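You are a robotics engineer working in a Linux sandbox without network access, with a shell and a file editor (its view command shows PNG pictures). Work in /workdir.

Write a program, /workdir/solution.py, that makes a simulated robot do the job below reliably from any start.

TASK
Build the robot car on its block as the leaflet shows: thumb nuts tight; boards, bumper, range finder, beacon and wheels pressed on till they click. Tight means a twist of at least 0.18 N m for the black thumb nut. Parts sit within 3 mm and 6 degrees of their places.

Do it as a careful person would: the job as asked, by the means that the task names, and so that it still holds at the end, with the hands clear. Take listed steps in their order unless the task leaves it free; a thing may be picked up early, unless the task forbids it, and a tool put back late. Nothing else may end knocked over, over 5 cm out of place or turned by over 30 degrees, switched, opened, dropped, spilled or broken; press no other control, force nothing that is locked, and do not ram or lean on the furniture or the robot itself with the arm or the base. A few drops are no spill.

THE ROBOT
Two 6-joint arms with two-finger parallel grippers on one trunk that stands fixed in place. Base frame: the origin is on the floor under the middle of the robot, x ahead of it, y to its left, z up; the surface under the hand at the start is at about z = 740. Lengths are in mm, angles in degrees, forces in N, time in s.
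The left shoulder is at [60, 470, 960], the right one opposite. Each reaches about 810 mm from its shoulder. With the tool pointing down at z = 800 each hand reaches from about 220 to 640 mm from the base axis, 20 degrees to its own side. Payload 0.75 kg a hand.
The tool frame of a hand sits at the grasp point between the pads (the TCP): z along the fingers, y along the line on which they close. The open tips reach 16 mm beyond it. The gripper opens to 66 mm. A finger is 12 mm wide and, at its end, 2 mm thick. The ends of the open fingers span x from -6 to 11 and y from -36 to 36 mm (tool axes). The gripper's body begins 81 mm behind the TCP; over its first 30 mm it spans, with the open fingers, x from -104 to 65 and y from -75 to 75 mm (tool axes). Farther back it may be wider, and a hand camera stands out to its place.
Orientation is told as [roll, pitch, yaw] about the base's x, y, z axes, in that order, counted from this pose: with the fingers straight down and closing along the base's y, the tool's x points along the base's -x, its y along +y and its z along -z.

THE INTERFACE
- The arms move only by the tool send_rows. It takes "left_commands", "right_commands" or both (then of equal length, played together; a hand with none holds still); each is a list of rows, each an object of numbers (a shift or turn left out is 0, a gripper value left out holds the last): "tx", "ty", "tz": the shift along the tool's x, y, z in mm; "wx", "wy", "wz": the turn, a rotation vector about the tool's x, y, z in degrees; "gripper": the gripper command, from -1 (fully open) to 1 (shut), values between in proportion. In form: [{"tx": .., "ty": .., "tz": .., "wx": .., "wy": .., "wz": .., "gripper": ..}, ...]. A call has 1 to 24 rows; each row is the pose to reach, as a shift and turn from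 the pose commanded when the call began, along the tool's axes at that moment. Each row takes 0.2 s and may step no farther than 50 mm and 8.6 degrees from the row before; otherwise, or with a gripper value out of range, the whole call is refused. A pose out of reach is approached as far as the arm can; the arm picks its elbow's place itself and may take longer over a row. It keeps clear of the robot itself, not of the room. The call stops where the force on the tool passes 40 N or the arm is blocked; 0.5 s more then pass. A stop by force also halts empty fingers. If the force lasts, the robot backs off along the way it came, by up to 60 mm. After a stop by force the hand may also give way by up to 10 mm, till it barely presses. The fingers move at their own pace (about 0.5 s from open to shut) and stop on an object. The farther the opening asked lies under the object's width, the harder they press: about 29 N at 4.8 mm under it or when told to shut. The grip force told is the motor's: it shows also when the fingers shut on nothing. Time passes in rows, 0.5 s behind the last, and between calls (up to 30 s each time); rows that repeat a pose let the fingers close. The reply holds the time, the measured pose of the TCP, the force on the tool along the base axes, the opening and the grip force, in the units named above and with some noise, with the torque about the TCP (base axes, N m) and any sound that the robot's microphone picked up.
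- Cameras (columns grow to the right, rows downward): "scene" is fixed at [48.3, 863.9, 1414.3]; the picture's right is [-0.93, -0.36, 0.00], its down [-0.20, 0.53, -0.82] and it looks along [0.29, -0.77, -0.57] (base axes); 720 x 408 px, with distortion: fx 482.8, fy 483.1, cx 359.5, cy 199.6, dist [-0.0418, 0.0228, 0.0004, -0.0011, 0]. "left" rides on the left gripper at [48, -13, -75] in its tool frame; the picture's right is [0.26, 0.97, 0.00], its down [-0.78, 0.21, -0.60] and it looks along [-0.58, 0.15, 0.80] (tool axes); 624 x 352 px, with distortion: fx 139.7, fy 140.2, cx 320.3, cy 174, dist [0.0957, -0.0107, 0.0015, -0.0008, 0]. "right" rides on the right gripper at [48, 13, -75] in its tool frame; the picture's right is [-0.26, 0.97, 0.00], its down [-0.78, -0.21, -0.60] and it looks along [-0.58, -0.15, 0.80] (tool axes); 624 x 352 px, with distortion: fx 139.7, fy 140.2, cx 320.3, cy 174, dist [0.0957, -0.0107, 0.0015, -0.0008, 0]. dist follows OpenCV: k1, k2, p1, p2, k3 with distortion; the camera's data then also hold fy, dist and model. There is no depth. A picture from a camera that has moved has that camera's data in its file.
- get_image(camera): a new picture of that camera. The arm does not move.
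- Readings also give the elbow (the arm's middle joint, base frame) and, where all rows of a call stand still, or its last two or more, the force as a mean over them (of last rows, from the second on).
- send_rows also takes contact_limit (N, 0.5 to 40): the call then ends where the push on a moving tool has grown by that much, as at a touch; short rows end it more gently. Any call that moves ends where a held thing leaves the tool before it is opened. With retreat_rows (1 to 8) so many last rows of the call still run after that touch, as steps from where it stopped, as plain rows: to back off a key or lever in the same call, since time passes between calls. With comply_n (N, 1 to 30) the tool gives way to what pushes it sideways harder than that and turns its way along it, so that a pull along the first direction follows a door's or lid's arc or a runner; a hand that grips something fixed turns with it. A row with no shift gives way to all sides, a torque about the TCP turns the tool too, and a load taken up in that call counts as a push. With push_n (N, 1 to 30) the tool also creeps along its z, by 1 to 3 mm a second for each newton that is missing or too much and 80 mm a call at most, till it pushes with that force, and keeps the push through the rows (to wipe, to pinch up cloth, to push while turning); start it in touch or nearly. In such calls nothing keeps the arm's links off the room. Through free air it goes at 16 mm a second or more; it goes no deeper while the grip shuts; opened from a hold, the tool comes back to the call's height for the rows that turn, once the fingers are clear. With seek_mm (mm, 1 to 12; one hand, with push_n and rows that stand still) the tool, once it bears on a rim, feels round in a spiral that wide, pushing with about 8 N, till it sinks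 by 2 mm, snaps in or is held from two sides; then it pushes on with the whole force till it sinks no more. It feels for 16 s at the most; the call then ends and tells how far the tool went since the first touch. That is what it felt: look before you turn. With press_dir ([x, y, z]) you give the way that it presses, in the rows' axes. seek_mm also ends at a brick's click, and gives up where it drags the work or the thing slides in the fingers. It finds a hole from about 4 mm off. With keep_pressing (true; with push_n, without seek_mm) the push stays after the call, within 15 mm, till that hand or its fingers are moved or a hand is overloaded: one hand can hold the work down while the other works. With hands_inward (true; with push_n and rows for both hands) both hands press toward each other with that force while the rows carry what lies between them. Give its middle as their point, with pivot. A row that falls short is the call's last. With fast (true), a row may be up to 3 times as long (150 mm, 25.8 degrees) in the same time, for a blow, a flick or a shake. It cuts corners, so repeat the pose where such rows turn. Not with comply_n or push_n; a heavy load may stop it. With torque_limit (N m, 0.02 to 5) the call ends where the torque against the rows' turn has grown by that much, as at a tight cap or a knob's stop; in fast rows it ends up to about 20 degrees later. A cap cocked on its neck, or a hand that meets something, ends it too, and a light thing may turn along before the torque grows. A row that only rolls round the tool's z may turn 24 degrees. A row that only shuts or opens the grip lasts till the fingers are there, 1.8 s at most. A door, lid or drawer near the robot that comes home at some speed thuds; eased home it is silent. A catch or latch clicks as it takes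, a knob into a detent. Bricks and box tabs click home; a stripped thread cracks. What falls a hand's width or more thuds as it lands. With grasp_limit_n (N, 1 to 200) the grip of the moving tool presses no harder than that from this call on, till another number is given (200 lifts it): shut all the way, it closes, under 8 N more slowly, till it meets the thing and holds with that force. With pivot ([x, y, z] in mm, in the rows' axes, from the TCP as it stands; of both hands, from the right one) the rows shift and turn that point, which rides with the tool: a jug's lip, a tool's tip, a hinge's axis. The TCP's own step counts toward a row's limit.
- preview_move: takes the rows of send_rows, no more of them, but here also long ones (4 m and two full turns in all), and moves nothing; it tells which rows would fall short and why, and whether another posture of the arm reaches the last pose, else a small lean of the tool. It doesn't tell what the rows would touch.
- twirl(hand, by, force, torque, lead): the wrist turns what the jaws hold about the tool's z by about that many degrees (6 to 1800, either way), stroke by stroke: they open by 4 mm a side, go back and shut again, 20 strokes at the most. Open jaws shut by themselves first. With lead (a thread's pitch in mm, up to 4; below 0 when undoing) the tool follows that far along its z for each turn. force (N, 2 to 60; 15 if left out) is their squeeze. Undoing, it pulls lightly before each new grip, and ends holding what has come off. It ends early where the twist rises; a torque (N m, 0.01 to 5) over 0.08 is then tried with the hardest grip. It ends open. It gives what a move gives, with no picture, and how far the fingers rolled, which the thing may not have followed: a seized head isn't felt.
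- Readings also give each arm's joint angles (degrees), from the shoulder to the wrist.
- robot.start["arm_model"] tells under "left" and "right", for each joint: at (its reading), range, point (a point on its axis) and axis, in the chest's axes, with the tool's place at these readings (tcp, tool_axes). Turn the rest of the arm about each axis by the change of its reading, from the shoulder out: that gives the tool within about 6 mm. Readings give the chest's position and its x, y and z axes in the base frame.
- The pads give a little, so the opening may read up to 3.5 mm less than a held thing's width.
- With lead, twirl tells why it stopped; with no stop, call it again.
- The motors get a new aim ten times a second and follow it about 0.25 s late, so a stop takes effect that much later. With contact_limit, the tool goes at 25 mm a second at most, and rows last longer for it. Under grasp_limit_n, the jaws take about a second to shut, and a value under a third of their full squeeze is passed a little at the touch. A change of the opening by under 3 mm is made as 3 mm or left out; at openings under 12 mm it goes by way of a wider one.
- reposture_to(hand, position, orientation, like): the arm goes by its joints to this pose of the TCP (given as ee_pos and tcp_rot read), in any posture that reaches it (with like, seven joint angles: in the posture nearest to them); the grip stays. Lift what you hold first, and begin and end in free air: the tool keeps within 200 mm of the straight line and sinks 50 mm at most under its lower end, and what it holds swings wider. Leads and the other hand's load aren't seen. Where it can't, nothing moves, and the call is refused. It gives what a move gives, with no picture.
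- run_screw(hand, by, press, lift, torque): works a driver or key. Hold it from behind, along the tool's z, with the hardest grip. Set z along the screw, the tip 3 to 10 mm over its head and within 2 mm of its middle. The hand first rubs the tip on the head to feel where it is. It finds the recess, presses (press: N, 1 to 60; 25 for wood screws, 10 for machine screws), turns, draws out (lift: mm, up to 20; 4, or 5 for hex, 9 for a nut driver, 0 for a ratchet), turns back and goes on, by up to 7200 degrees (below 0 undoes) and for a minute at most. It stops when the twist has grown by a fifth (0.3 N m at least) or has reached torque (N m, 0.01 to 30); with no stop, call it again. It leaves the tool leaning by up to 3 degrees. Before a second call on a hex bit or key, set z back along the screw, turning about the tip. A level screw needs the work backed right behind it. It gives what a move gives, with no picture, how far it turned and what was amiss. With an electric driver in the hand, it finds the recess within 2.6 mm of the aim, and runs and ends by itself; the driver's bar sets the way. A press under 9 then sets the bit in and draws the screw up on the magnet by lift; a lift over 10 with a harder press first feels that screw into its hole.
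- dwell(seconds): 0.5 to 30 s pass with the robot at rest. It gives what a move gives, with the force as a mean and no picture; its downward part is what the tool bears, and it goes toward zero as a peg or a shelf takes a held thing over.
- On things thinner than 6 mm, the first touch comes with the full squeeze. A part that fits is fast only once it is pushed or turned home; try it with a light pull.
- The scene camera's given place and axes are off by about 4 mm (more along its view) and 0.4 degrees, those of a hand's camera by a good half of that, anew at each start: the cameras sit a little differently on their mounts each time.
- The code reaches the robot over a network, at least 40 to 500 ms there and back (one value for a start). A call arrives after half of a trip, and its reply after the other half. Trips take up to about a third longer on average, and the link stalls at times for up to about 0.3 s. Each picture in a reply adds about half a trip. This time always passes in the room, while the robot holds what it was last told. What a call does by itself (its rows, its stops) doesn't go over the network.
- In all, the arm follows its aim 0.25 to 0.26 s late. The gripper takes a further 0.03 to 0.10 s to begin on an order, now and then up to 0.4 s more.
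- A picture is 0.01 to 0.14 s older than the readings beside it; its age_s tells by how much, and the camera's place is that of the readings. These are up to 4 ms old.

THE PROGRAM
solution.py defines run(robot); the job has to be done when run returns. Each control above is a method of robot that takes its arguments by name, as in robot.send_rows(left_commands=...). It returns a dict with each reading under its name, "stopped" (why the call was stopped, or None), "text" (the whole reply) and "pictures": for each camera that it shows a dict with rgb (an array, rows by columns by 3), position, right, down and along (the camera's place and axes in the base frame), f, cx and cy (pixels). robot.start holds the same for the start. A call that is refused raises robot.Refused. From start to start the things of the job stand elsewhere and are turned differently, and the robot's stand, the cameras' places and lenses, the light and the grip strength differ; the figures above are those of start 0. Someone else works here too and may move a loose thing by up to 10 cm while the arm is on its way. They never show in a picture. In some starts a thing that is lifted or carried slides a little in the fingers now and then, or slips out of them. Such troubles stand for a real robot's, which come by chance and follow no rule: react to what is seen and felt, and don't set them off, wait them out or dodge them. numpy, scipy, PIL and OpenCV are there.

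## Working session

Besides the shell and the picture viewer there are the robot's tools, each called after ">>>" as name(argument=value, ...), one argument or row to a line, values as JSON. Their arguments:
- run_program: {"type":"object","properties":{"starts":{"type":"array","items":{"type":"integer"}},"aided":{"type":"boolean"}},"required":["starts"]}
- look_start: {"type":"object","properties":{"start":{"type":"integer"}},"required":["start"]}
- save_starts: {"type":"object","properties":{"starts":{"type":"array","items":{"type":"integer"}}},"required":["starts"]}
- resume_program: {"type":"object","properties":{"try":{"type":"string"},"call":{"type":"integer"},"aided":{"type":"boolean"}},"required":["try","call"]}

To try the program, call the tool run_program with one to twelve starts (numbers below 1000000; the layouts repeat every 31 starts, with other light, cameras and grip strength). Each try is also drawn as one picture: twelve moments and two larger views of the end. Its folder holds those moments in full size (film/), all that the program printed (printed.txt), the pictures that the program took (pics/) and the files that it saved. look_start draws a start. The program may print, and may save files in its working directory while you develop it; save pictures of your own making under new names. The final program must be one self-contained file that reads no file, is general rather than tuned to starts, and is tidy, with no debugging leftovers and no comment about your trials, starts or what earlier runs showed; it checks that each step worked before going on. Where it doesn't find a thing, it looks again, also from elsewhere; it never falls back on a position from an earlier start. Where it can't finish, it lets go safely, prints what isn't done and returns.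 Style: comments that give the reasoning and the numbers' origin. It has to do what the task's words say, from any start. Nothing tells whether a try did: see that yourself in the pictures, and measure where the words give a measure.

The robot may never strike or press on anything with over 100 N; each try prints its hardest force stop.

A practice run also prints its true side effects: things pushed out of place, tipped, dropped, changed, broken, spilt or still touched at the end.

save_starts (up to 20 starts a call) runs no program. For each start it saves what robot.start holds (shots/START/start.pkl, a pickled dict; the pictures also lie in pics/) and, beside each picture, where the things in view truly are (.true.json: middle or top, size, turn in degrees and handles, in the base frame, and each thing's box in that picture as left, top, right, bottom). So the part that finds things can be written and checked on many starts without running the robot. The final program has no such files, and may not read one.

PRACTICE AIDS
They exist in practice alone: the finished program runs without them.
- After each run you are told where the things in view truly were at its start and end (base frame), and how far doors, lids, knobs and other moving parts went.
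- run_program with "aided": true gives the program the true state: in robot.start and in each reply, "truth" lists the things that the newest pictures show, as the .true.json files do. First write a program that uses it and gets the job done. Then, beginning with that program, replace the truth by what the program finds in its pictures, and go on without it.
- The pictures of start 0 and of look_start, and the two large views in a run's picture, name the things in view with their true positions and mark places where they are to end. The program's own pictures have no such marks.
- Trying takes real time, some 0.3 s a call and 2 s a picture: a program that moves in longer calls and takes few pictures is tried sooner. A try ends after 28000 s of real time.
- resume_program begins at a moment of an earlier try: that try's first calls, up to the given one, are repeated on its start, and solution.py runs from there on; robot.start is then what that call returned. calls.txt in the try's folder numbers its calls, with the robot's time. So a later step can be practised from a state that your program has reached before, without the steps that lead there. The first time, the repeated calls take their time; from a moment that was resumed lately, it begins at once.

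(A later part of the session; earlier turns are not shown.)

```bash
cd /workdir && wc -l src/*.py && cat src/e_arm.py
```

```text
   162 src/a_geometry.py
   225 src/b_models.py
   278 src/c_vision.py
   222 src/d_search.py
   295 src/e_arm.py
   192 src/f_kit.py
   222 src/g_bench.py
   229 src/h_plan.py
   331 src/i_move.py
   332 src/j_build.py
  2488 total


# ----------------------------------------------------------------------------------------------
# An arm. Its joints are: waist, shoulder, elbow, forearm roll, wrist pitch, tool roll.
# ----------------------------------------------------------------------------------------------

SHOULDERS = {"left": np.array([60.0, 470.0, 960.0]), "right": np.array([60.0, -470.0, 960.0])}
UPPER_ARM, FOREARM, HAND, BEND = 305.85, 300.0, 199.7, 11.23      # from robot.start["arm_model"]
DOWN = np.diag([-1.0, 1.0, -1.0])                                 # the tool at roll, pitch, yaw 0
# Just inside the joints' ranges. The elbow also keeps off the stretched arm and the wrist pitch off
# zero, where the robot would be free to flip the posture.
LOWEST, HIGHEST = np.array([-170, -95, 24, -168, 20, -168]), np.array([170, 69.5, 170, 168, 120, 168])
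LIMITS = LOWEST - 4, HIGHEST + (4, 0.7, 4, 4, 4, 4)      # for corrections and retreats, which aren't planned
JOINT_PACE = np.array([7, 4.5, 8, 12, 12, 16])      # degrees a row; faster moves trip the force stop
ROW_SHIFT, ROW_TURN, MOST_ROWS = 45.0, 7.7, 24      # 90 % of what a row may step
# By how many degrees each joint usually trails its aim, measured in free air: by its sag, and by
# its friction against the way it went. At the shoulder both grow with the arm's reach.
LAG = np.array([[0, 0.11], [-1.3, 0.91], [-0.36, 0.36], [0, 0.26], [-0.05, 0.17], [0, 0.2]])
LAG_SPREAD = np.array([[0.02, 0.02], [0.12, 0.08], [0.08, 0.08], [0.15, 0.07], [0.12, 0.05], [0.08, 0.06]])
SCATTER = np.array([0.45, 0.45, 0.45, 0.12, 0.12, 0.12])      # of where the tool comes to rest
STIFFNESS = np.array([43, 265, 227, 10.4, 37, 10.4])          # N m per radian
FULLY_OPEN = 66.0
PLATFORM = (182, 878)       # x and z of its front edge, with the room that preview_move asks for


def links(side, q):
    """A point on each joint's axis, the axes, and the tool's pose."""
    waist = turn(Z * q[0])
    upper, fore = waist @ turn(Y * (q[1] + BEND)), waist @ turn(Y * (q[1] + q[2]))
    rolled = fore @ turn(Z * q[3])
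    R = rolled @ turn(Y * q[4]) @ turn(Z * q[5])
    shoulder = SHOULDERS[side]
    elbow = shoulder + UPPER_ARM * upper[:, 2]
    wrist = elbow + FOREARM * fore[:, 2]
    return (np.array([shoulder, shoulder, elbow, wrist, wrist, wrist]),
            np.array([Z, waist[:, 1], waist[:, 1], fore[:, 2], rolled[:, 1], R[:, 2]]),
            pose(wrist + HAND * R[:, 2], R))


def forward(side, q):
    return links(side, q)[2]


def backward(side, T, straightest=BEND):
    """The joint angles of a tool pose, or of an array of them, with the elbow up. If the elbow would
    have to be straighter than this, the tool falls short."""
    x, y, z = np.moveaxis(T[..., :3, 3] - HAND * T[..., :3, 2] - SHOULDERS[side], -1, 0)
    cosine = (x * x + y * y + z * z - UPPER_ARM ** 2 - FOREARM ** 2) / (2 * UPPER_ARM * FOREARM)
    elbow = np.arccos(np.clip(cosine, -1, np.cos(np.radians(straightest - BEND))))
    upper = np.arctan2(np.hypot(x, y), z) - np.arctan2(FOREARM * np.sin(elbow), UPPER_ARM + FOREARM * np.cos(elbow))
    waist = np.arctan2(y, x)
    cw, sw, cp, sp = np.cos(waist), np.sin(waist), np.cos(upper + elbow), np.sin(upper + elbow)
    under, beside, along = (np.stack(v, -1) for v in ((cw * cp, sw * cp, -sp), (-sw, cw, 0 * cw), (cw * sp, sw * sp, cp)))
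    tool = np.einsum("...i,...ij->j...", along, T[..., :3, :3])
    roll = np.arctan2((beside * T[..., :3, 2]).sum(-1), (under * T[..., :3, 2]).sum(-1))
    q = np.stack([waist, upper, elbow, roll, np.arccos(np.clip(tool[2], -1, 1)), np.arctan2(tool[1], -tool[0])], -1)
    return np.degrees(q) + (0, -BEND, BEND, 0, 0, 0)


def twists(side, q):
    """The six-step of the tool per degree of each joint, as columns."""
    points, axes, T = links(side, q)
    return np.r_[(np.radians(np.cross(axes, T[:3, 3] - points)) @ T[:3, :3]).T, (axes @ T[:3, :3]).T]


def leaning(side, position, lean=0.0, spin=0.0):
    """A tool pose whose fingers point down and, by lean, away from the shoulder."""
    away = heading(np.array(position) - SHOULDERS[side])
    return pose(position, turn(Z * away) @ turn(Y * -lean) @ DOWN @ turn(Z * spin))


def camera_pose(picture):
    u, _, v = np.linalg.svd(np.array([picture["right"], picture["down"], picture["along"]], float).T)
    return pose(picture["position"], u @ v)


class Failed(Exception):
    """A step didn't work, for the reason given."""


class Arm:
    """Moves the true tool, not the one that the motors tell of.

    A Kalman filter learns the difference from every picture. Its state is: an offset of each
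    joint, a shift of the base, a fixed step at the tool (the camera's mount) and a step that only
    holds near the present posture. A second filter learns each joint's sag and friction, so that
    a move can be aimed beyond its goal by just what the joint will stay behind.
    """

    LOCAL = np.array([0.4, 0.4, 0.4, 0.1, 0.1, 0.1])      # what joint offsets leave unexplained
    UNKNOWN = np.r_[[4, 2, 2, 2, 2, 2], [30, 30, 6], [1, 1, 1, 0.3, 0.3, 0.3], LOCAL]

    def __init__(self, robot, side):
        self.robot, self.side = robot, side
        self.forget()
        self.lag, self.lag_covariance = LAG.ravel().copy(), np.diag(LAG_SPREAD.ravel() ** 2)
        self.tool = Node("tool", np.eye(4))
        self.fingers = [Node("finger", np.eye(4), finger_model(s), self.tool) for s in SIDES]
        self.q, self.balance, self.blur, self.clicks = None, np.ones(3), 1.1, 0
        self.read(robot.start)
        self.aim, self.held = self.q.copy(), None
        self.told_mount = inverse(forward(side, self.q)) @ camera_pose(robot.start["pictures"][side])
        self.camera = Node("camera", self.told_mount, parent=self.tool)

    # What the readings mean.

    def forget(self):
        self.error, self.covariance = np.zeros(21), np.diag(self.UNKNOWN ** 2)

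    def true_pose(self, q):
        e = self.error
        return shifted(forward(self.side, q + e[:6]), e[6:9]) @ step(e[9:15] + e[15:])

    def joints(self, T):
        """The readings at which the true tool has the pose T."""
        e = self.error
        return backward(self.side, pose(-e[6:9]) @ T @ inverse(step(e[9:15] + e[15:])), LIMITS[0][2] + e[2]) - e[:6]

    def slack(self, T):
        """By how many degrees the joints keep off their limits at this pose."""
        q = self.joints(T)
        return np.minimum(q - LIMITS[0], LIMITS[1] - q).min()

    def over_platform(self, q, points):
        """How far these points of the tool keep from the arms' platform, as the robot reckons it."""
        return (apply(forward(self.side, q), points)[:, ::2] - PLATFORM).max(1).min()

    def call(self, control, **arguments):
        try:
            reply = getattr(self.robot, control)(**arguments)
        except self.robot.Refused as refusal:
            raise Failed(f"{control} was refused ({refusal})") from refusal
        self.clicks += any(line.startswith("heard") and "snap" in line for line in reply["text"].splitlines())
        return reply

    def read(self, reply):
        angles = Rotation.from_euler("xyz", reply[self.side + "_tcp_rot"], degrees=True)
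        self.reply, self.width = reply, reply[self.side + "_grip_width"]
        self.stand(backward(self.side, pose(reply[self.side + "_ee_pos"], angles.as_matrix() @ DOWN)), self.width)

    def stand(self, q, width):
        """Put the nodes where they are at these readings. The local error fades over 40 degrees."""
        if self.q is not None:
            kept = np.r_[np.ones(15), np.full(6, np.exp(-norm(q - self.q) / 40))]
            self.error *= kept
            self.covariance = self.covariance * np.outer(kept, kept) + np.diag((1 - kept ** 2) * self.UNKNOWN ** 2)
        self.q, self.tool.T = q, self.true_pose(q)
        for s, finger in zip(SIDES, self.fingers):
            finger.T = flat(0, s * width / 2, 0)

    def look(self):
        picture = self.call("get_image", camera=self.side)["pictures"][self.side]
        self.stand(backward(self.side, camera_pose(picture) @ inverse(self.told_mount)), self.width)
        return picture

    def view(self, picture=None):
        return View(picture or self.look(), self.camera, self.balance, self.blur)

    def sight(self, view, nodes, free, wanted, reaches=(6, 3), guess=None):
        """Fit a picture with the tool free too, and learn from where the tool turns out to be."""
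        before = self.true_pose(self.q)
        J = np.c_[twists(self.side, self.q + self.error[:6]), np.r_[before[:3, :3].T, np.zeros((3, 3))],
                  np.eye(6), np.eye(6)]
        S = J @ self.covariance @ J.T
        self.tool.expected, self.tool.covariance = before, S
        self.tool.T = before if guess is None else guess
        agreement = fit([view], nodes, [self.tool] + free, wanted, reaches)
        gain = self.covariance @ J.T @ np.linalg.inv(S)
        self.covariance = self.covariance - gain @ (S - self.tool.covariance) @ gain.T
        for _ in range(3):
            self.error = self.error + gain @ step_of(inverse(self.true_pose(self.q)) @ self.tool.T)
        return agreement

    # Moving.

    def balanced(self):
        """The aim at which the arm just carries itself where it is."""
        return self.q + self.trailing(self.q, np.zeros(6)) @ self.lag

    def anchor(self, tries=3):
        """Make the commanded pose known again: rows count from it, and no reading tells it.
        Right beside the robot's own body that is refused; then the hand moves off it first."""
        self.aim = self.balanced()
        T = forward(self.side, self.aim)
        angles = Rotation.from_matrix(T[:3, :3] @ DOWN).as_euler("xyz", degrees=True)
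        try:
            self.read(self.call("reposture_to", hand=self.side, position=T[:3, 3].tolist(), orientation=angles.tolist(),
                                like=list(map(float, self.reply[self.side + "_joint angles"]))))
        except Failed:
            if tries == 1:
                raise
            away = dict(zip(("tx", "ty", "tz"), ((8, 0, 12) @ T[:3, :3]).tolist()))
            self.read(self.call("send_rows", **{self.side + "_commands": [away, away]}))
            self.anchor(tries - 1)

    def rows(self, a, b):
        """How many rows the tool needs between two sets of joint angles."""
        six = step_of(inverse(forward(self.side, a)) @ forward(self.side, b))
        return max(norm(six[:3]) / ROW_SHIFT, norm(six[3:]) / ROW_TURN)

    def send(self, aims, width=None, **options):
        """Send joint aims as rows, in halves where they are too long. Returns why the robot stopped, or None."""
        aims = [q for a, b in zip([self.aim, *aims], aims)
                for q in ([(a + b) / 2, b] if self.rows(a, b) > 1.07 else [b])]
        for first in range(0, len(aims), MOST_ROWS):
            part, origin = aims[first:first + MOST_ROWS], inverse(forward(self.side, self.aim))
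            rows = [dict(zip(("tx", "ty", "tz", "wx", "wy", "wz"), step_of(origin @ forward(self.side, q)).tolist()))
                    for q in part]
            if width is not None:
                for row in rows:
                    row["gripper"] = float(np.clip(1 - 2 * width / FULLY_OPEN, -1, 1))
            self.read(self.call("send_rows", **{self.side + "_commands": rows}, **options))
            self.aim = np.array(part[-1])
            if stopped := self.reply["stopped"] or ("out of reach" if "out of reach" in self.reply["text"] else None):
                self.anchor()
                return stopped
        return None

    def follow(self, path, pace=1.0, width=None, free=True, **options):
        """Run through a list of joint readings, easing in and out. In free air, learn from the end."""
        path = np.vstack([path[0], np.clip(path[1:], *LIMITS)])
        rows = [max(self.rows(a, b), *np.abs(b - a) / JOINT_PACE, 1e-6) for a, b in zip(path, path[1:])]
        times = np.r_[0, np.cumsum(rows)] / (0.9 * pace)
        count = int(np.ceil(times[-1] + min(2.5, 1.5 * times[-1])))
        speed = np.minimum(3, np.minimum(np.arange(1, count + 1), np.arange(count, 0, -1)))
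        at = np.cumsum(speed) / speed.sum() * times[-1]
        aims, last, way = [] if width is None else [self.aim], self.q, np.zeros(6)      # the jaws move first
        ahead = self.aim - self.q
        for q in np.array([np.interp(at, times, joint) for joint in path.T]).T:
            moves = np.abs(q - last) > 0.04
            way = np.where(moves, np.sign(q - last), way)
            ahead = np.where(moves, self.trailing(q, way) @ self.lag, ahead)
            last = np.where(moves, q, last)
            aims.append(np.minimum(last + ahead, HIGHEST + (6, 0.3, 6, 6, 5, 6)))
        travel = norm((path[-1] - path[0])[:5])
        self.lag_covariance += np.diag((LAG_SPREAD * (1, 0.4)).ravel() ** 2) * (0.01 + travel / 100)
        stopped = self.send(aims + aims[-1:], width, **options)
        if free and not stopped:
            self.learn_lag(way)
        return stopped

    def learn_lag(self, way):
        """Each joint that has moved now trails its aim by its sag and half its dead band."""
        moved = np.nonzero(way)[0]
        H = self.trailing(self.q, way)[moved]
        to_joints = np.linalg.inv(twists(self.side, self.q))[moved] * SCATTER
        S = H @ self.lag_covariance @ H.T + to_joints @ to_joints.T + np.eye(len(moved)) * 0.06 ** 2
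        gain = self.lag_covariance @ H.T @ np.linalg.inv(S)
        surprise = (self.aim - self.q)[moved] - H @ self.lag
        if surprise @ np.linalg.solve(S, surprise) < 25:          # else something was touched
            self.lag += gain @ surprise
            self.lag_covariance -= gain @ H @ self.lag_covariance

    def trailing(self, q, way):
        """The matrix that turns the lag's twelve numbers into degrees at each joint."""
        points, _, T = links(self.side, q)
        masses = np.array([points[2], points[3], T[:3, 3] - 130 * T[:3, 2]]) - points[0]
        lever = (masses @ turn(Z * q[0])[:, 0]) @ (0.6, 0.55, 1.0) / 1000      # 1 near the full reach
        rows = np.c_[np.ones(6), way]
        rows[1] *= lever, 0.17 + 0.83 * lever
        return block_diag(*rows)

    def motions(self, q, point):
        """The shift of a point of the room that rides with the tool, and the turn, per degree of each joint."""
        points, axes, _ = links(self.side, q + self.error[:6])
        return np.r_[np.radians(np.cross(axes, point - self.error[6:9] - points)).T, axes.T]

    def bearing(self, q, point, force):
        """How far beyond q the joints have to aim for the tool to push with a force at a point."""
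        return np.degrees(np.degrees(self.motions(q, point)[:3].T @ force / 1000) / STIFFNESS)

    def arc(self, goal, start=None):
        """The path on which all joints turn evenly."""
        return np.linspace(self.q if start is None else self.joints(start), self.joints(goal), 16)

    def line(self, goal, start=None):
        """The path on which the tool goes straight."""
        start = self.true_pose(self.q) if start is None else start
        six = step_of(inverse(start) @ goal)
        return np.array([self.joints(start @ step(six * share)) for share in np.linspace(0, 1, 12)])

    def miss(self, goal, point=(0, 0, 0)):
        """How far a point of the tool is from where it would be at the goal, in the room's axes."""
        return apply(goal, point) - apply(self.tool.T, point)

    def settle(self, goal, tolerance=(0.3, 0.3, 0.6), point=(0, 0, 0), tries=6, free=True):
        for _ in range(tries):
            if norm(self.miss(goal, point) / tolerance) < 1 and norm(turn_of(inverse(goal) @ self.tool.T)) < 0.7:
                return True
            if self.follow(self.line(goal), 0.4, free=free):
                return False
        return norm(self.miss(goal, point) / tolerance) < 1

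    def grip(self, width, **options):
        return self.send([self.aim], width, **options)
```

```bash
cd /workdir && cat src/j_build.py
```

```text
# ----------------------------------------------------------------------------------------------
# Building.
# ----------------------------------------------------------------------------------------------

# A part goes in from about 1 mm off, and the arm scatters by half of that.
# The third number turns it, by so many mm at its ends.
PECKS = [(0, 0, 0), (0, 0, 0), *[(*p, 0) for p in circle((0, 0), 1.1, 6)[[0, 3, 1, 4, 2, 5]]], (0, 0, 1), (0, 0, -1),
         *[(*p, k % 3 - 1) for k, p in enumerate(circle((0, 0), 2.1, 11)[np.arange(11) * 4 % 11])]]
TIGHT = 0.18            # N m, from the task
IN_SEAT = (0.7, 0.7, 0.3, 0.2, 0.2, 2)        # the play that guides and studs leave a part
MOST_TILT = 4.0         # degrees at which a part still goes into guides that leave it 2 mm
MOST_LEGS, MOST_TROUBLES = 24, 8              # for one part


def tilted(T, angle):
    return [pose(T[:3, 3], turn((x, y, 0)) @ T[:3, :3]) for x, y in circle((0, 0), angle, 8)]


class Builder(Handler):

    def __init__(self, robot):
        super().__init__(robot)
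        self.done, self.leg = [], None

    def seat(self, part):
        """What goes on the deck goes where the deck really is."""
        on_deck = self.deck.fitted and part.seat[2, 3] == DECK_TOP and not part.thread
        return (self.deck.world() @ inverse(self.deck.seat) if on_deck else self.chassis.T) @ part.seat

    def next_leg(self, part):
        """If a loose part leaves no room for a grip, that part is taken out of the way first."""
        seats, obstacles = part.twins(self.seat(part)), self.obstacles(part)
        loose = [p for p in self.parts if p in obstacles and not p.fitted]
        for goals in (seats, [T for seat in seats for T in tilted(seat, MOST_TILT)]):
            if leg := plan(self.arms, part, goals, obstacles):
                return leg
            if wish := plan(self.arms, part, goals, [node for node in obstacles if node not in loose]):
                for other in loose:
                    if np.isinf(crowding(part, wish.start, wish.grip, False, [other])):
                        if leg := plan(self.arms, other, [], self.obstacles(other)):
                            return leg
        raise Failed(f"no hand has the reach and the room for the {part.name}")

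    def install(self, part):
        """After any trouble the hand is freed and the part looked for anew."""
        handled, troubles = part, 0
        for _ in range(MOST_LEGS):
            self.leg = None
            try:
                for lost in (handled, part):
                    if not lost.found:
                        self.look_for(lost)
                if part.axis[1] and not part.votes:
                    face_out(part, self.close_looks(part, part.centre()))
                leg = self.leg = self.next_leg(part)
                handled = leg.part
                note("leg", handled.name, leg.arm.side, leg.cost, leg.last, "lean", [round(np.degrees(np.arccos(-(T @ leg.grip.T)[2, 2].clip(-1, 1)))) for T in (leg.start, leg.end)], apply(leg.grip.T, PINCH), "slant", leg.grip.slant, "ROUGH" * leg.grip.rough)
                if self.approach(leg):
                    self.pick(leg.arm, leg.part, leg.grip)
                    if leg.last:
                        return self.insert(leg.arm, part, part.twin(self.seat(part), leg.end))
                    self.set_down(leg.arm, leg.end)
            except Failed as trouble:
                print(f"Trouble: {trouble}.")
                note("TROUBLE", trouble)
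                if self.leg and self.leg.arm.held and self.leg.arm.width > 5:      # it didn't go in, held like that
                    handled.distrust(self.leg.grip)
                if self.leg:
                    self.withdraw(self.leg)
                handled.found, troubles = False, troubles + (1 if self.leg else 3)      # a search is thorough
                if troubles >= MOST_TROUBLES:
                    break
        raise Failed(f"the {part.name} couldn't be fitted")

    def withdraw(self, leg):
        """Free the hand: a part that it still holds goes back to where it was taken from."""
        arm, part = leg.arm, leg.arm.held
        if part and arm.width > 5:
            try:
                self.go(arm, shifted(arm.tool.T, part.out * (part.entry + HOVER)), 0.25, free=False)
                return self.set_down(arm, leg.start)
            except Failed as trouble:
                print(f"Trouble: {trouble}.")
                note("TROUBLE in withdrawing", trouble)
        self.let_go(arm, max(arm.width + RELEASE, leg.grip.opening))

    def pecks(self, arm, seat, mouth=(0, 0, 0)):
        """Lower the held part again and again, each time a little beside, and yield where its mouth
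        has got to. Sliding it about on the rim instead would drag the chassis along."""
        part = arm.held
        axes, entry = np.c_[X, np.cross(part.out, X), part.out], part.entry

        def above(height, x=0.0, y=0.0, twist=0.0):
            yaw = np.degrees(twist / part.reach) * bool(part.period)
            return self.holding(arm, shifted(seat @ flat(0, 0, 0, yaw), axes @ (x, y, height)))

        def off():
            return (apply(part.world(), mouth) - apply(seat, mouth)) @ axes

        self.travel(arm, above(entry + HOVER))
        self.watch(arm, 0.4)
        for count, beside in enumerate(PECKS):
            if not self.has_room(arm, shifted(seat, part.out * 3)):
                raise Failed(f"the {part.name} has slid too far in the jaws")
            self.go(arm, above(entry + 5, *beside), 0.25)
            if count % 3 == 0:
                self.watch(arm, 0.4)
            self.go(arm, above(max(entry - 9, -2), *beside), 0.1, free=False)
            note("peck", np.array(beside), off())
            yield off()
            self.go(arm, above(entry + 10, *off()[:2], beside[2]), free=False)
        raise Failed(f"the {part.name} doesn't go in")

    def insert(self, arm, part, seat):
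        """Only at the very end of the arm's reach does a part go in tilted."""
        goal = max([seat] + tilted(seat, MOST_TILT / 2) + tilted(seat, MOST_TILT),
                   key=lambda T: min(arm.slack(self.holding(arm, shifted(T, -Z * 2))), 1.2))
        note("TILTED", turn_of(goal @ inverse(seat)), arm.slack(self.holding(arm, shifted(goal, -Z * 2)))) if goal is not seat else None
        (self.hinge if part is self.deck else self.click_in if part.push else self.lower_in)(arm, goal)
        wide = np.vstack([apply(backed(arm.tool.T, by), hand_points(part.grip.opening)[0]) for by in (0, 20, STANDOFF)])
        roomy = clearance(self.obstacles(part), wide) > 3
        self.let_go(arm, part.grip.opening if roomy else min(part.grip.opening, part.grip.width + RELEASE), self.chassis)
        self.verify(arm, part, shifted(seat, Z * part.thread))

    def lower_in(self, arm, seat):
        """Heights are known to 2.5 mm or so; a part is in once it is 4 mm under the rim."""
        part = arm.held
        for off in self.pecks(arm, seat):
            if off[2] < max(part.entry - 4, part.thread + 3.5):
                self.go(arm, self.holding(arm, shifted(seat, (*off[:2], part.thread - 3))), 0.2, free=False)
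                height = part.world()[2, 3] - seat[2, 3]
                note("lowered", height)
                if height < part.thread + 4:
                    return

    def click_in(self, arm, seat):
        """The guides are too low to tell their rim from the catch for sure, but the click tells.
        The part is pressed where it lands lower than it has so far, and now and then in any case."""
        part, clicks, rim = arm.held, arm.clicks, arm.held.entry + 0.3
        try:
            for count, off in enumerate(self.pecks(arm, seat)):
                if arm.clicks == clicks and (off[2] < rim - 1.3 or count % 4 == 3):
                    self.press(arm, part.centre(), -part.out, part.push)
                    rim = min(rim, off[2] + 0.6)
                    if arm.clicks == clicks:      # the push may have turned it in the jaws
                        self.watch(arm)
                if arm.clicks > clicks:
                    return
        except Failed:
            if arm.clicks == clicks:              # what has clicked must never be pulled at
                raise

    def press(self, arm, point, way, most):
        """Push ever harder till something clicks, then ease off."""
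        start, goal, clicks = arm.q.copy(), arm.q.copy(), arm.clicks
        for force in range(9, most + 1, 4):
            last, goal = goal, start + arm.bearing(start, point, way * force)
            stopped = arm.follow([last, goal], 0.3, free=False)
            note("press", force, arm.clicks - clicks, stopped and stopped[:60], arm.reply[arm.side + "_contact_force"])
            if stopped:                       # the robot has eased off by itself
                return
            if arm.clicks > clicks:
                break
        arm.follow([goal, arm.q], 0.5, free=False)

    def hinge(self, arm, seat):
        """Thread the deck on the front stud with its rear end up, then swing that down on the other."""
        deck, front = arm.held, seat @ flat(-75, 0, 0)

        def swung(rear_up, beside=0.0):
            return front @ step((0, 0, 0, 0, -np.degrees(rear_up / 150), np.degrees(beside / 150))) @ flat(75, 0, 0)

        def over(x):
            """The height of the hole at x; the deck may tip in the jaws, so this takes a look."""
            self.watch(arm)
            note("hole", x, apply(inverse(seat) @ deck.world(), (x, 0, 0)))
            return apply(inverse(seat) @ deck.world(), (x, 0, 0))[2]

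        off = next(off for off in self.pecks(arm, swung(10), (-75, 0, 0))
                   if off[2] < deck.entry - 4 and over(-75) < deck.entry - 3)
        off[2] = deck.entry - 7
        for beside in (0, 0, 1.2, -1.2, 0, 2.4, -2.4, 3.6, -3.6):
            self.go(arm, self.holding(arm, shifted(swung(11, beside), off)), 0.2, free=False)
            self.go(arm, self.holding(arm, shifted(swung(1, beside), off)), 0.1, free=False)
            if over(75) < deck.entry - 2.5:
                return self.go(arm, self.holding(arm, shifted(seat, (*off[:2], -2.5))), 0.2, free=False)
        raise Failed("the deck doesn't go on the rear stud")

    def verify(self, arm, part, seat):
        """A part is in its seat if it has clicked, or unless it clearly shows to be raised or turned."""
        view, released = arm.view(), part.T
        seat = part.twin(seat, part.world())
        part.T = inverse(self.chassis.T) @ seat
        part.expect(IN_SEAT, pose(part.centre()))
        seated, T = self.inspect(arm, part, view=view), part.T
        part.T = released
        elsewhere = self.jostle(part, [view], self.scene(arm, part))
        if not clearly_better(elsewhere, max(seated, 0.75 * AGREES)):
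            part.T = T
        rise = part.centre()[2] - apply(seat, part.middle)[2]
        yaw = abs(turn_of(inverse(seat) @ part.world())[2]) * bool(part.period)
        note("placed", part.name, seated, "else", elsewhere, rise, yaw)
        if not part.push and max(rise, np.radians(yaw) * part.reach) > 2.5:
            raise Failed(f"the {part.name} sits {rise:.0f} mm high and {yaw:.0f} degrees askew")
        part.T, part.fitted = T, True

    def tighten(self, nut):
        """Whether a nut has gone down only shows from the side."""
        way = stroke(self.arms, nut, self.seat(nut), self.obstacles(nut))
        if way is None:
            raise Failed(f"no hand has room to turn the {nut.name}")
        arm, grip, yaws = way
        for _ in range(4):
            try:
                self.screw(nut, arm, grip, yaws)
                for T in itertools.islice(self.viewpoints(arm, nut.centre(), 60, (0, 40, -40), 40), 1):
                    self.travel(arm, T)
                return self.verify(arm, nut, self.seat(nut))
            except Failed as trouble:
                print(f"Trouble: {trouble}.")
                note("TROUBLE", trouble)
                self.let_go(arm, grip.width + 14)
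        raise Failed(f"the {nut.name} isn't tight")

    def screw(self, nut, arm, grip, yaws):
        """Run a nut down stroke by stroke, counting its turns, then turn on till the jaws slip, which they
        do at 0.4 N m or so."""
        seat, opening, longest = self.seat(nut), grip.width + NUT_PLAY, yaws[0] - yaws[-1]

        def height():
            return nut.T[2, 3] - DECK_TOP

        def sink(by):
            nut.T = shifted(nut.seat, Z * np.clip(height() - by, 0, nut.thread))

        def tools(span):
            """Aimed 1 mm low, so that the hand never lifts the car by the nut."""
            return np.array([seat @ flat(0, 0, height() - 1, yaw) @ grip.T for yaw in yaws if yaw <= yaws[-1] + span])

        def swing(span, width, pieces=1, **options):
            """Go back with open jaws, then clockwise. Returns the torque read after each piece."""
            path, twists = arm.joints(tools(span)), []
            back = arm.joints(tools(longest))[::-1]
            back = back[np.abs(back - arm.q).sum(1).argmin():len(path)]
            self.check(arm, arm.follow(np.vstack([arm.q, back[1:], path[0]]), width=opening))
            for piece in np.array_split(path[1:], pieces):
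                stopped = arm.follow(np.vstack([arm.q, piece]), width=width, free=False, **options)
                twists.append(np.nan if stopped else arm.reply[arm.side + "_wrist_torque"][2])
            note(span, stopped and stopped[:70], height(), arm.width, np.array(twists), arm.miss(tools(span)[-1], PINCH))
            if arm.width < grip.width - 4:
                raise Failed(f"the jaws missed the {nut.name}")
            return np.array(twists)

        sink(0)
        note("stroke", arm.side, np.degrees(np.arccos(-grip.T[2, 2])), yaws[0], yaws[-1], height())
        self.use(arm)
        self.travel(arm, backed(tools(0)[0], STANDOFF), opening)
        self.sight_car(arm, arm.view())
        arm.settle(tools(0)[0], (1.2, 1.2, 1.5), PINCH, 3)
        count = 0
        while height() > 0.4:
            # In a long stroke the jaws would walk off a tight nut, so the last turns stop at a rising twist.
            span, count = min(longest, max(height() * 360 - 100, 36)), count + 1
            if np.isnan(swing(span, 0, **({"torque_limit": 0.15} if height() < 2.5 else {}))[0]):
                break
            sink(span / 360)
            if count % (1 + 280 // longest) == 0:
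                self.sight_car(arm, arm.view())
        # The torque that is read holds the joints' friction; strokes with open jaws tell how much at most.
        # The knurl makes the jaws' hold rise and fall every 30 degrees, so it is read thrice a stroke.
        friction, twists = np.nanmax([0, *swing(36, opening, 3), *swing(36, opening, 3)]), [0, 0]
        while len(twists) < 1100 // min(longest, 36) and sorted(twists)[-2] < 1.5 * TIGHT:
            twists.append(np.nan_to_num(swing(36, 0, 3) - friction).max())
            sink(min(longest, 36) / 360)
        note("twists", np.array(twists))
        self.let_go(arm, opening)
        if sorted(twists)[-2] < TIGHT:
            raise Failed(f"the {nut.name} didn't get tight")

    def review(self):
        """Look at both ends of the finished car from both sides. Returns the outer parts that never show."""
        outside = [part for part in self.parts if part.seat[2, 3] > 30 or "wheel" in part.name or part.name == "bumper"]
        best = dict.fromkeys(outside, 0.0)
        for arm, end in itertools.product(self.arms, (-90, 40)):
            self.use(arm)
            for T in itertools.islice(self.viewpoints(arm, self.deck.centre() + X * end, 150, (0, 30, -30), 35), 1):
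                self.travel(arm, T, FULLY_OPEN)
                seen = arm.sight(arm.view(), self.known() + arm.fingers, [], self.car())
                best = {part: max(best[part], seen[part][0]) for part in outside}
        note("review", {part.name: round(agreement, 2) for part, agreement in best.items()})
        return [part for part in outside if best[part] < AGREES / 2]

    def build(self):
        self.find_all(self.survey())
        for part in self.parts:
            if not part.found:                # it would be an obstacle that isn't known
                with contextlib.suppress(Failed):
                    self.look_for(part)
        checkpoint(self, "found")  # dev
        self.assemble()  # dev

    def assemble(self):  # dev
        for part in self.parts:
            if part.fitted: continue  # dev
            self.install(part)
            if part.thread:
                self.tighten(part)
            self.done.append(part)
            checkpoint(self, part.name)  # dev
        for part in self.review():
            self.done.remove(part)

    def rest(self):
        """Put down what a hand still holds, and take both hands away."""
        for arm in self.arms:
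            with contextlib.suppress(Failed):
                if arm.held:
                    self.withdraw(self.leg)
                self.travel(arm, station(arm.side, *PARKED), FULLY_OPEN)


def run(robot):
    builder = Builder(robot)
    try:
        builder.build()
    except Exception as trouble:              # whatever it is, the hands have to let go safely
        print(f"Stopped: {trouble}.")
    builder.rest()
    missing = [part.name for part in builder.parts if part not in builder.done]
    print("Not done: " + ", ".join(missing) + "." if missing else "The car is built.")
```

```bash
cd /workdir && cat src/i_move.py
```

```text
# ----------------------------------------------------------------------------------------------
# Handling: taking a part up, carrying it and letting it go.
# ----------------------------------------------------------------------------------------------

ROOM = 20.0             # mm kept from everything on a long move; the joints trail by up to half of it
ARC_STEPS = 25          # poses at which that is checked
RAISE = np.array([0, -1, 0.5, 0, 0, 0])     # so much elbow with the shoulder takes a low hand straight up
MOVED = 125.0           # mm round its place in which a part is looked for first: it may be moved by 100
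# Six-steps in the tool's axes: how a part sits off in the jaws as a rule (it can pivot about y), and how
# it may have slid along the pads or been wrenched round.
IN_GRIP = np.array([0.7, 0.4, 0.5, 0.5, 2, 0.7])
SLIDES = grid(evenly(9, 1.5), [0], evenly(9, 1.5) + 3, [0], evenly(15, 3), [0])
WRENCHES = grid([0], [0], evenly(1.5, 1.5), evenly(9, 1.5), evenly(3, 3), evenly(9, 1.5))
# Six-steps in the room's axes: how a part may have come to lie on a rim.
SHIFTS = grid(evenly(6, 1.5), evenly(6, 1.5), evenly(7.5, 1.5) + 1.5, [0], [0], [0])
TILTS = grid([0], [0], evenly(3, 1.5), evenly(12, 4), evenly(12, 4), evenly(15, 3))


SHOWS = 0.55            # worth and agreement together: 0.6 to 1.5 for the part itself


def face_out(wheel, evidence):
    """Tell a wheel's pose so that its spokes will face outward. On their side a ring round the hub is
    light and dark five times: that makes up a third or more of its changes, and under a sixth on the other."""
    vote = 0.0
    for e in evidence:
        eye = apply(inverse(wheel.T), e.view.camera.T[:3, 3])
        face = Y * np.sign(eye[1]) * 11
        ring = apply(wheel.T, np.insert(circle((0, 0), 15, 40), 1, 0, axis=1) + face)
        index, shows = e.pixels(apply(inverse(e.view.camera.T), ring))
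        power = np.abs(np.fft.rfft(e.view.image.sum(2).take(index))) ** 2
        squarely = (eye - face) @ face / 11 / norm(eye - face)
        vote += face[1] * shows.all() * max(squarely - 0.2, 0) * (power[5] / (power[2:12].sum() + 1) - 0.25)
    note("spokes", vote * wheel.out[1])
    if vote * wheel.out[1] < 0:
        wheel.T = wheel.T @ overturn(0)
    wheel.votes = np.inf


def attitudes(part, sieve, lead):
    """How a part may lie that has about this outline: poses to fit from, their spreads, and a little
    extra for the likelier ones, which are on a face."""
    alike = sorted((sieve.near(apply(lead @ G, part.middle), [(lead @ G)[:3, :3]]) for G in part.overturns()),
                   key=lambda variant: -variant[0])
    lying = [sieve.near(apply(lead, part.middle), [turn(Z * yaw) @ R for yaw in range(0, 360, 15)]) for R in part.rests]
    found = [(T, (4, 4, 4, 8, 8, 8), 0.0) for _, T in alike[:4] + lying[:2]]
    for _, part.T in alike[:8] + lying:
        (R, tilt), centre = part.nearest_rest(), part.centre()
        T, on_table = shifted(part.resting(R), centre * (1, 1, 0)), part.raised() < 8
        if tilt < 35:
            found.append((T, ON_TABLE, 0.05) if on_table else
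                         (shifted(T, centre - apply(T, part.middle)), (4, 4, 4, 3, 3, 8), 0.02))
    return found


def arcs(arm, goal):
    """Paths on which the joints turn evenly, raised at one end or both, with their heights; the lowest first."""
    t, paths = np.linspace(0, 1, ARC_STEPS), []
    direct = np.linspace(arm.q, arm.joints(goal), ARC_STEPS)
    heights, raised = (np.array([forward(arm.side, q)[2, 3] for q in direct + RAISE * by]) for by in (0, 10))
    for first, last in itertools.product((0, 3, 6, 9, 12, 16, 21, 27, 35), repeat=2):
        waits = np.minimum((first / 25, last / 25), 0.25)
        share, lift = np.interp(t, (waits[0], 1 - waits[1]), (0, 1)), np.interp(t, (0, 0.3, 0.7, 1), (0, first, last, 0))
        rise = np.interp(share, t, heights) + lift / 10 * np.interp(share, t, raised - heights)
        path = arm.q + np.outer(share, direct[-1] - arm.q) + np.outer(lift, RAISE)
        paths.append((0.8 * rise.max() + 0.2 * rise.mean(), np.clip(path, *LIMITS)))
    return sorted(paths, key=lambda p: p[0])


def clearly_better(agreement, than):
    return agreement > 1.3 * than + 0.05


class Handler(Bench):

    def obstacles(self, but=None):
        return [node for node in self.known() + self.unseen if node is not but]

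    def use(self, arm):
        """Make room for this arm."""
        for other in self.arms:
            if other is not arm and norm(other.tool.T[:3, 3] - station(other.side, *PARKED)[:3, 3]) > 60:
                self.travel(other, station(other.side, *PARKED))

    def travel(self, arm, goal, width=None):
        """Go to a pose by a low arc that keeps clear."""
        points, obstacles = hand_points(max(arm.width, width or 0))[0][::2], self.obstacles(arm.held)
        if arm.held:
            points = np.vstack([points, apply(arm.held.T, np.vstack([arm.held.corners, arm.held.skin[0]]))])

        def room(q):
            return min(clearance(obstacles, apply(arm.true_pose(q), points), 0.0, ROOM), arm.over_platform(q, points) + 8)

        def lack(q):
            """The share of the room that is missing; near the ends little more is wanted than they have."""
            wanted = min([ROOM] + [has - 2 + 0.15 * norm(arm.true_pose(q)[:3, 3] - place) for place, has in ends])
            return (wanted - room(q)) / (max(wanted, 0) + 4)

        ends = [(T[:3, 3], room(arm.joints(T))) for T in (arm.tool.T, goal)]
        best, order = (np.inf, None), list(range(ARC_STEPS))
        for height, path in arcs(arm, goal):
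            cost = height / 1200                # a tenth of the room is worth 120 mm of height
            for k in order:
                if (cost := max(cost, height / 1200 + lack(path[k]))) >= best[0]:
                    order.sort(key=lambda other: abs(other - k))      # the next arc may well fail there too
                    break
            best = min(best, (cost, path), key=lambda b: b[0])
        note("travel", arm.side, max(map(lack, best[1])), room(max(best[1], key=lack)), arm.tool.T[:3, 3].round(), goal[:3, 3].round()) if max(map(lack, best[1])) > 0.07 else None
        self.check(arm, arm.follow(best[1], width=width))

    def check(self, arm, stopped):
        if arm.held and arm.width < 5:
            raise Failed(f"the {arm.held.name} fell out of the jaws")
        if stopped:
            raise Failed(f"the {arm.side} arm was stopped ({stopped})")

    def go(self, arm, goal, pace=0.4, free=True):
        self.check(arm, arm.follow(arm.line(goal), pace, free=free))

    # Looking.

    def scene(self, arm, part):
        return self.with_last(part) + arm.fingers

    def inspect(self, arm, part, reaches=(6, 3), view=None):
        """Fit the tool and this part to a picture. Returns how well the part agrees."""
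        view = view or arm.view()
        wanted = [node for node in self.car() + [self.studs] if node is not part] + [part]
        before, was = arm.tool.T, part.T  # dev
        agreement = arm.sight(view, self.scene(arm, part), [part], wanted, reaches)
        debug(self, arm, view, self.scene(arm, part), part, agreement, before, was)
        return agreement[part][0]

    def jostle(self, part, views, nodes):
        """Fit a part that may lie askew on something, near where it is taken to be."""
        for view, steps in itertools.product(views[:1], (SHIFTS, TILTS)):
            snap(view, nodes, [part], part, steps @ adjoint(inverse(part.world()) @ pose(part.centre())).T, 20)
        part.expect((2, 2, 2, 4, 4, 4), pose(part.centre()))
        return fit(views, nodes, [part], [part], (6, 4, 3))[part][0]

    def around(self, place, radius, pitch=4):
        cells = lattice((-radius, radius), (-radius, radius), pitch)
        return cells[np.linalg.norm(cells, axis=1) <= radius] + (*place[:2], 0)

    def still_there(self, arm, part, view):
        """Whether no other place near by suits the part clearly better than the one remembered."""
        evidence = [Evidence(view, self.with_last(part)[:-1], arm.fingers)]
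        remembered, places = part.T, self.around(part.centre(), MOVED) + Z * part.raised()
        stayed = self.fit_on_table(part, remembered, evidence, (12, 6, 3))
        there = part.T
        score, T = self.guess(part, evidence, places, remembered[:3, :3])
        moved, part.T = (0, there) if T is None else self.judge(part, T, evidence)
        shift, angle = part.off(there)
        note("there?", part.name, stayed, "else", score, moved, shift, angle)
        part.T = there
        return stayed > AGREES / 2 and (moved < max(AGREES, 1.25 * stayed) or (shift < 4 and angle < 10))

    def glances(self, stops):
        """Where a hand is stopped on its way, its picture is still worth having."""
        evidence = []
        for arm, T in stops:
            with contextlib.suppress(Failed):
                self.use(arm)
                self.travel(arm, T, FULLY_OPEN)
            evidence.append(self.glance(arm))
        return evidence

    def round_about(self, place, away, spins):
        """Views of a place from several sides, by the nearer arm as far as it can."""
        return [(arm, T) for arm in sorted(self.arms, key=lambda a: norm(SHOULDERS[a.side] - place))
                for T in self.viewpoints(arm, place, away, spins, beside=60)][:len(spins)]

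    def close_looks(self, part, place):
        return self.glances(self.round_about(place, 20 + part.radius, (-135, -45, 45, 135)))

    def leads(self, part, evidence, spots):
        """Poses over these spots of the table, on it or on something, where something unknown shows."""
        spots = spots[(spots[:, 0] > TABLE_AREA[0][0])]
        cells = np.vstack([spots + Z * (TABLE_TOP + z) for z in range(6, 140, 6)])
        cells = cells[oddness(evidence, cells) > 0.6]
        room = np.min([distance(node.solids, apply(inverse(node.world()), cells))
                       for node in self.known() if node is not self.leaflet], 0)
        cells = cells[(room > 2) & (room < part.radius)]
        return Sieve(evidence, part).leads(cells) if len(cells) else []

    def look_for(self, part):
        """Look round the place where a part was last, then over the whole table, and closely at
        what may be the part."""
        part.attach(None)
        part.found, part.votes, evidence, last, tried = False, 0.0, [], part.T, []
        place = part.centre() * (1, 1, 0) + Z * (TABLE_TOP + 20)
        for stops, spots in ((self.round_about(place, 170, (-120, 0, 120)), self.around(place, 1.5 * MOVED, 6)),
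                             ([(arm, station(arm.side, *s)) for arm in self.arms for s in SURVEY],
                              lattice(*TABLE_AREA, 6) + Y * self.chassis.T[1, 3])):
            evidence += self.glances(stops)
            most = len(tried) + 3
            for T in self.leads(part, evidence, spots):
                lead = apply(T, part.middle)
                if len(tried) < most and all(norm(lead - other) > 30 for other in tried):
                    tried.append(lead)
                    if self.examine(part, lead, last):
                        return
        part.T = last
        raise Failed(f"the {part.name} can't be found")

    def examine(self, part, place, last):
        """Look at a place from four sides. Returns whether the part is there, and leaves it as it lies.
        Turned over, it may look much the same; then it is rather taken to have its old side up."""
        close = self.close_looks(part, place)
        views, sieve, best = [e.view for e in close], Sieve(close, part), (0, last)
        for lead in self.leads(part, close, self.around(place, 25))[:1]:
            for part.T, spread, likely in attitudes(part, sieve, lead):
                part.expect(spread, pose(part.centre()))
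                agreement = fit(views, self.with_last(part), [part], [part], (8, 5, 3))[part][0]
                worth = sieve.worth(part.T[None, :3, :3], part.centre()[None])[0]
                gap = clearance(self.known(), apply(part.T, np.vstack([part.corners, part.skin[0]])))
                likely += part.T[2, :3] @ (0.04 * last[2, :3] + 0.01 * Z) - 0.04 * np.clip(abs(gap) - 1.5, 0, 6)
                note("examine", part.name, worth, agreement, likely, part.centre().round(), part.T[2, :3].round(1)) if worth + agreement + likely > best[0] - 0.1 else None
                if agreement > AGREES / 2 and worth + agreement > SHOWS and abs(gap) < 8:
                    best = max(best, (worth + agreement + likely, part.T), key=lambda b: b[0])
        part.T, part.found = part.levelled(best[1]), best[0] > 0
        if part.found:
            self.tell_ends(part, views, self.with_last(part))
        if part.found and part.axis[1]:
            face_out(part, close)
        note("lies", part.name, part.found, part.centre().round(), part.T[2, :3].round(2), part.raised())
        return part.found

    def tell_ends(self, part, views, nodes):
        """Weigh the details that tell a part from itself half turned. Returns whether it was taken rightly."""
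        if part.alike is not None and part.votes < np.inf:
            part.votes += sum(rather(view, nodes, part, part.T @ part.alike) for view in views)
            note("FLIP" if part.votes < 0 else "votes", part.votes / 1e4)
        if part.votes < 0:
            part.T, part.votes = part.T @ part.alike, -part.votes
            return False
        return True

    def watch(self, arm, share=1.0):
        """See how the held part sits in the jaws. One picture hardly tells how far it has gone along the
        camera's view, so a slide is rather taken to go the way of its weight."""
        part, pinch = arm.held, arm.tool.T @ pose(PINCH)
        if part.grip.rough:
            return
        view, nodes, was = arm.view(), self.scene(arm, part), part.T
        play = IN_GRIP + (0, 0, 0, part.grip.slant / 3, 0, 0)
        part.expect(play, pinch)
        (still, points), moved = fit([view], nodes, [part], [part], (5, 3))[part], []
        for steps, looser in ((SLIDES, (1.5, 1, 2, 1, 3, 1)), (WRENCHES, (1, 1, 1, 4, 1, 3))):
            part.T, shifts = was, steps[:, :3] @ pinch[:3, :3].T
            odds = 1 - 0.025 * np.linalg.norm(shifts[:, :2], axis=1) - 0.005 * np.abs(shifts[:, 2])
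            snap(view, nodes, [part], part, steps @ adjoint(inverse(part.world()) @ pinch).T, 28, odds)
            part.expect(play * looser, pinch)
            moved.append((fit([view], nodes, [part], [part], (8, 5, 3))[part][0], part.T))
        agreement, part.T = max(moved, key=lambda m: m[0])
        if (agreement - still) * np.sqrt(points) > 1.8:        # the looser fit gains up to 1.3 by chance
            note("SLID", part.name, still, np.array([m[0] for m in moved]), step_of(inverse(pose(PINCH)) @ part.T @ inverse(was) @ pose(PINCH)), arm.width)
        else:
            part.T = was
        part.expect(play * share, pinch)
        if self.inspect(arm, part, (5, 3), view) < AGREES / 2:
            raise Failed(f"the {part.name} doesn't show where it should be in the jaws")

    # Gripping and letting go.

    def approach(self, leg):
        """Bring the hand over the part and look. Returns whether it lies the way round that was planned for."""
        arm, part = leg.arm, leg.part
        part.T = leg.start
        self.use(arm)
        self.travel(arm, backed(part.T @ leg.grip.T, STANDOFF), leg.grip.opening)
        view = arm.view()
        if not self.still_there(arm, part, view):
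            raise Failed(f"the {part.name} isn't where it was")
        part.expect(ON_TABLE, pose(part.centre()))
        self.inspect(arm, part, view=view)
        return self.tell_ends(part, [view], self.scene(arm, part))

    def pick(self, arm, part, grip):
        self.go(arm, backed(part.T @ grip.T, 16))
        part.expect((1.5, 1.5, 0.3, 0.2, 0.2, 2), pose(part.centre()))
        if self.inspect(arm, part) < AGREES / 2:
            raise Failed(f"the {part.name} isn't where it was")
        arm.settle(backed(part.T @ grip.T, 16), (1, 1, 3), PINCH, 3)
        arm.settle(part.T @ grip.T, (1.2, 1.2, 1.0), PINCH, 4)
        note("gripping", part.name, arm.miss(part.T @ grip.T, PINCH))
        if part is self.deck:                 # the tips go down on it, to get all the height of the guides
            self.go(arm, shifted(part.T @ grip.T, -Z * 3), 0.2, free=False)
        arm.grip(0)
        note("width", arm.width, grip.width)
        if not (7 if grip.rough else grip.width - 5.7) < arm.width < grip.width + 2.3:      # the pads give by 1.7
            raise Failed(f"the jaws didn't get the {part.name}")
        lift = LIFT if part.raised() < 30 else max(LIFT, part.entry + HOVER)      # off the car, clear of its stud
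        # The jaws have centred it and turned it square to themselves.
        six = step_of(inverse(arm.tool.T) @ part.T @ grip.T) * (1, 0, 1, 0, 1, 0)
        part.T, part.parent, part.grip, arm.held = step(six) @ inverse(grip.shut), arm.tool, grip, part
        self.go(arm, shifted(arm.tool.T, Z * lift))
        self.watch(arm)

    def holding(self, arm, T):
        """The tool's pose at which the held part has the pose T."""
        return T @ inverse(arm.held.T)

    def has_room(self, arm, T):
        """Whether the hand can put the part there as it really holds it."""
        tool = self.holding(arm, T)
        room = clearance(self.obstacles(arm.held), apply(tool, hand_points(arm.width)[0]))
        note("room", room, arm.joints(tool)) if room < 0.5 or arm.slack(tool) < 0.7 else None
        return arm.slack(tool) > 0.1 and room > -1.5

    def let_go(self, arm, opening, parent=None):
        """The arm eases off first, or it would spring away and take the part along."""
        arm.send([arm.balanced()] * 2)
        if arm.held:
            arm.held.attach(parent)
        arm.held = None
        arm.grip(opening)
        arm.follow(arm.line(backed(arm.tool.T, STANDOFF)), 0.4)

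    def set_down(self, arm, T):
        part = arm.held
        self.travel(arm, self.holding(arm, shifted(T, Z * LIFT)))
        self.watch(arm)
        self.go(arm, self.holding(arm, shifted(T, -Z * 1.5)), 0.25, free=False)
        self.let_go(arm, max(arm.width + 14, part.grip.opening))
        part.T, part.found = T, not part.grip.rough
        if part.found:
            part.expect(ON_TABLE, pose(part.centre()))
            self.inspect(arm, part, (8, 5, 3))
```

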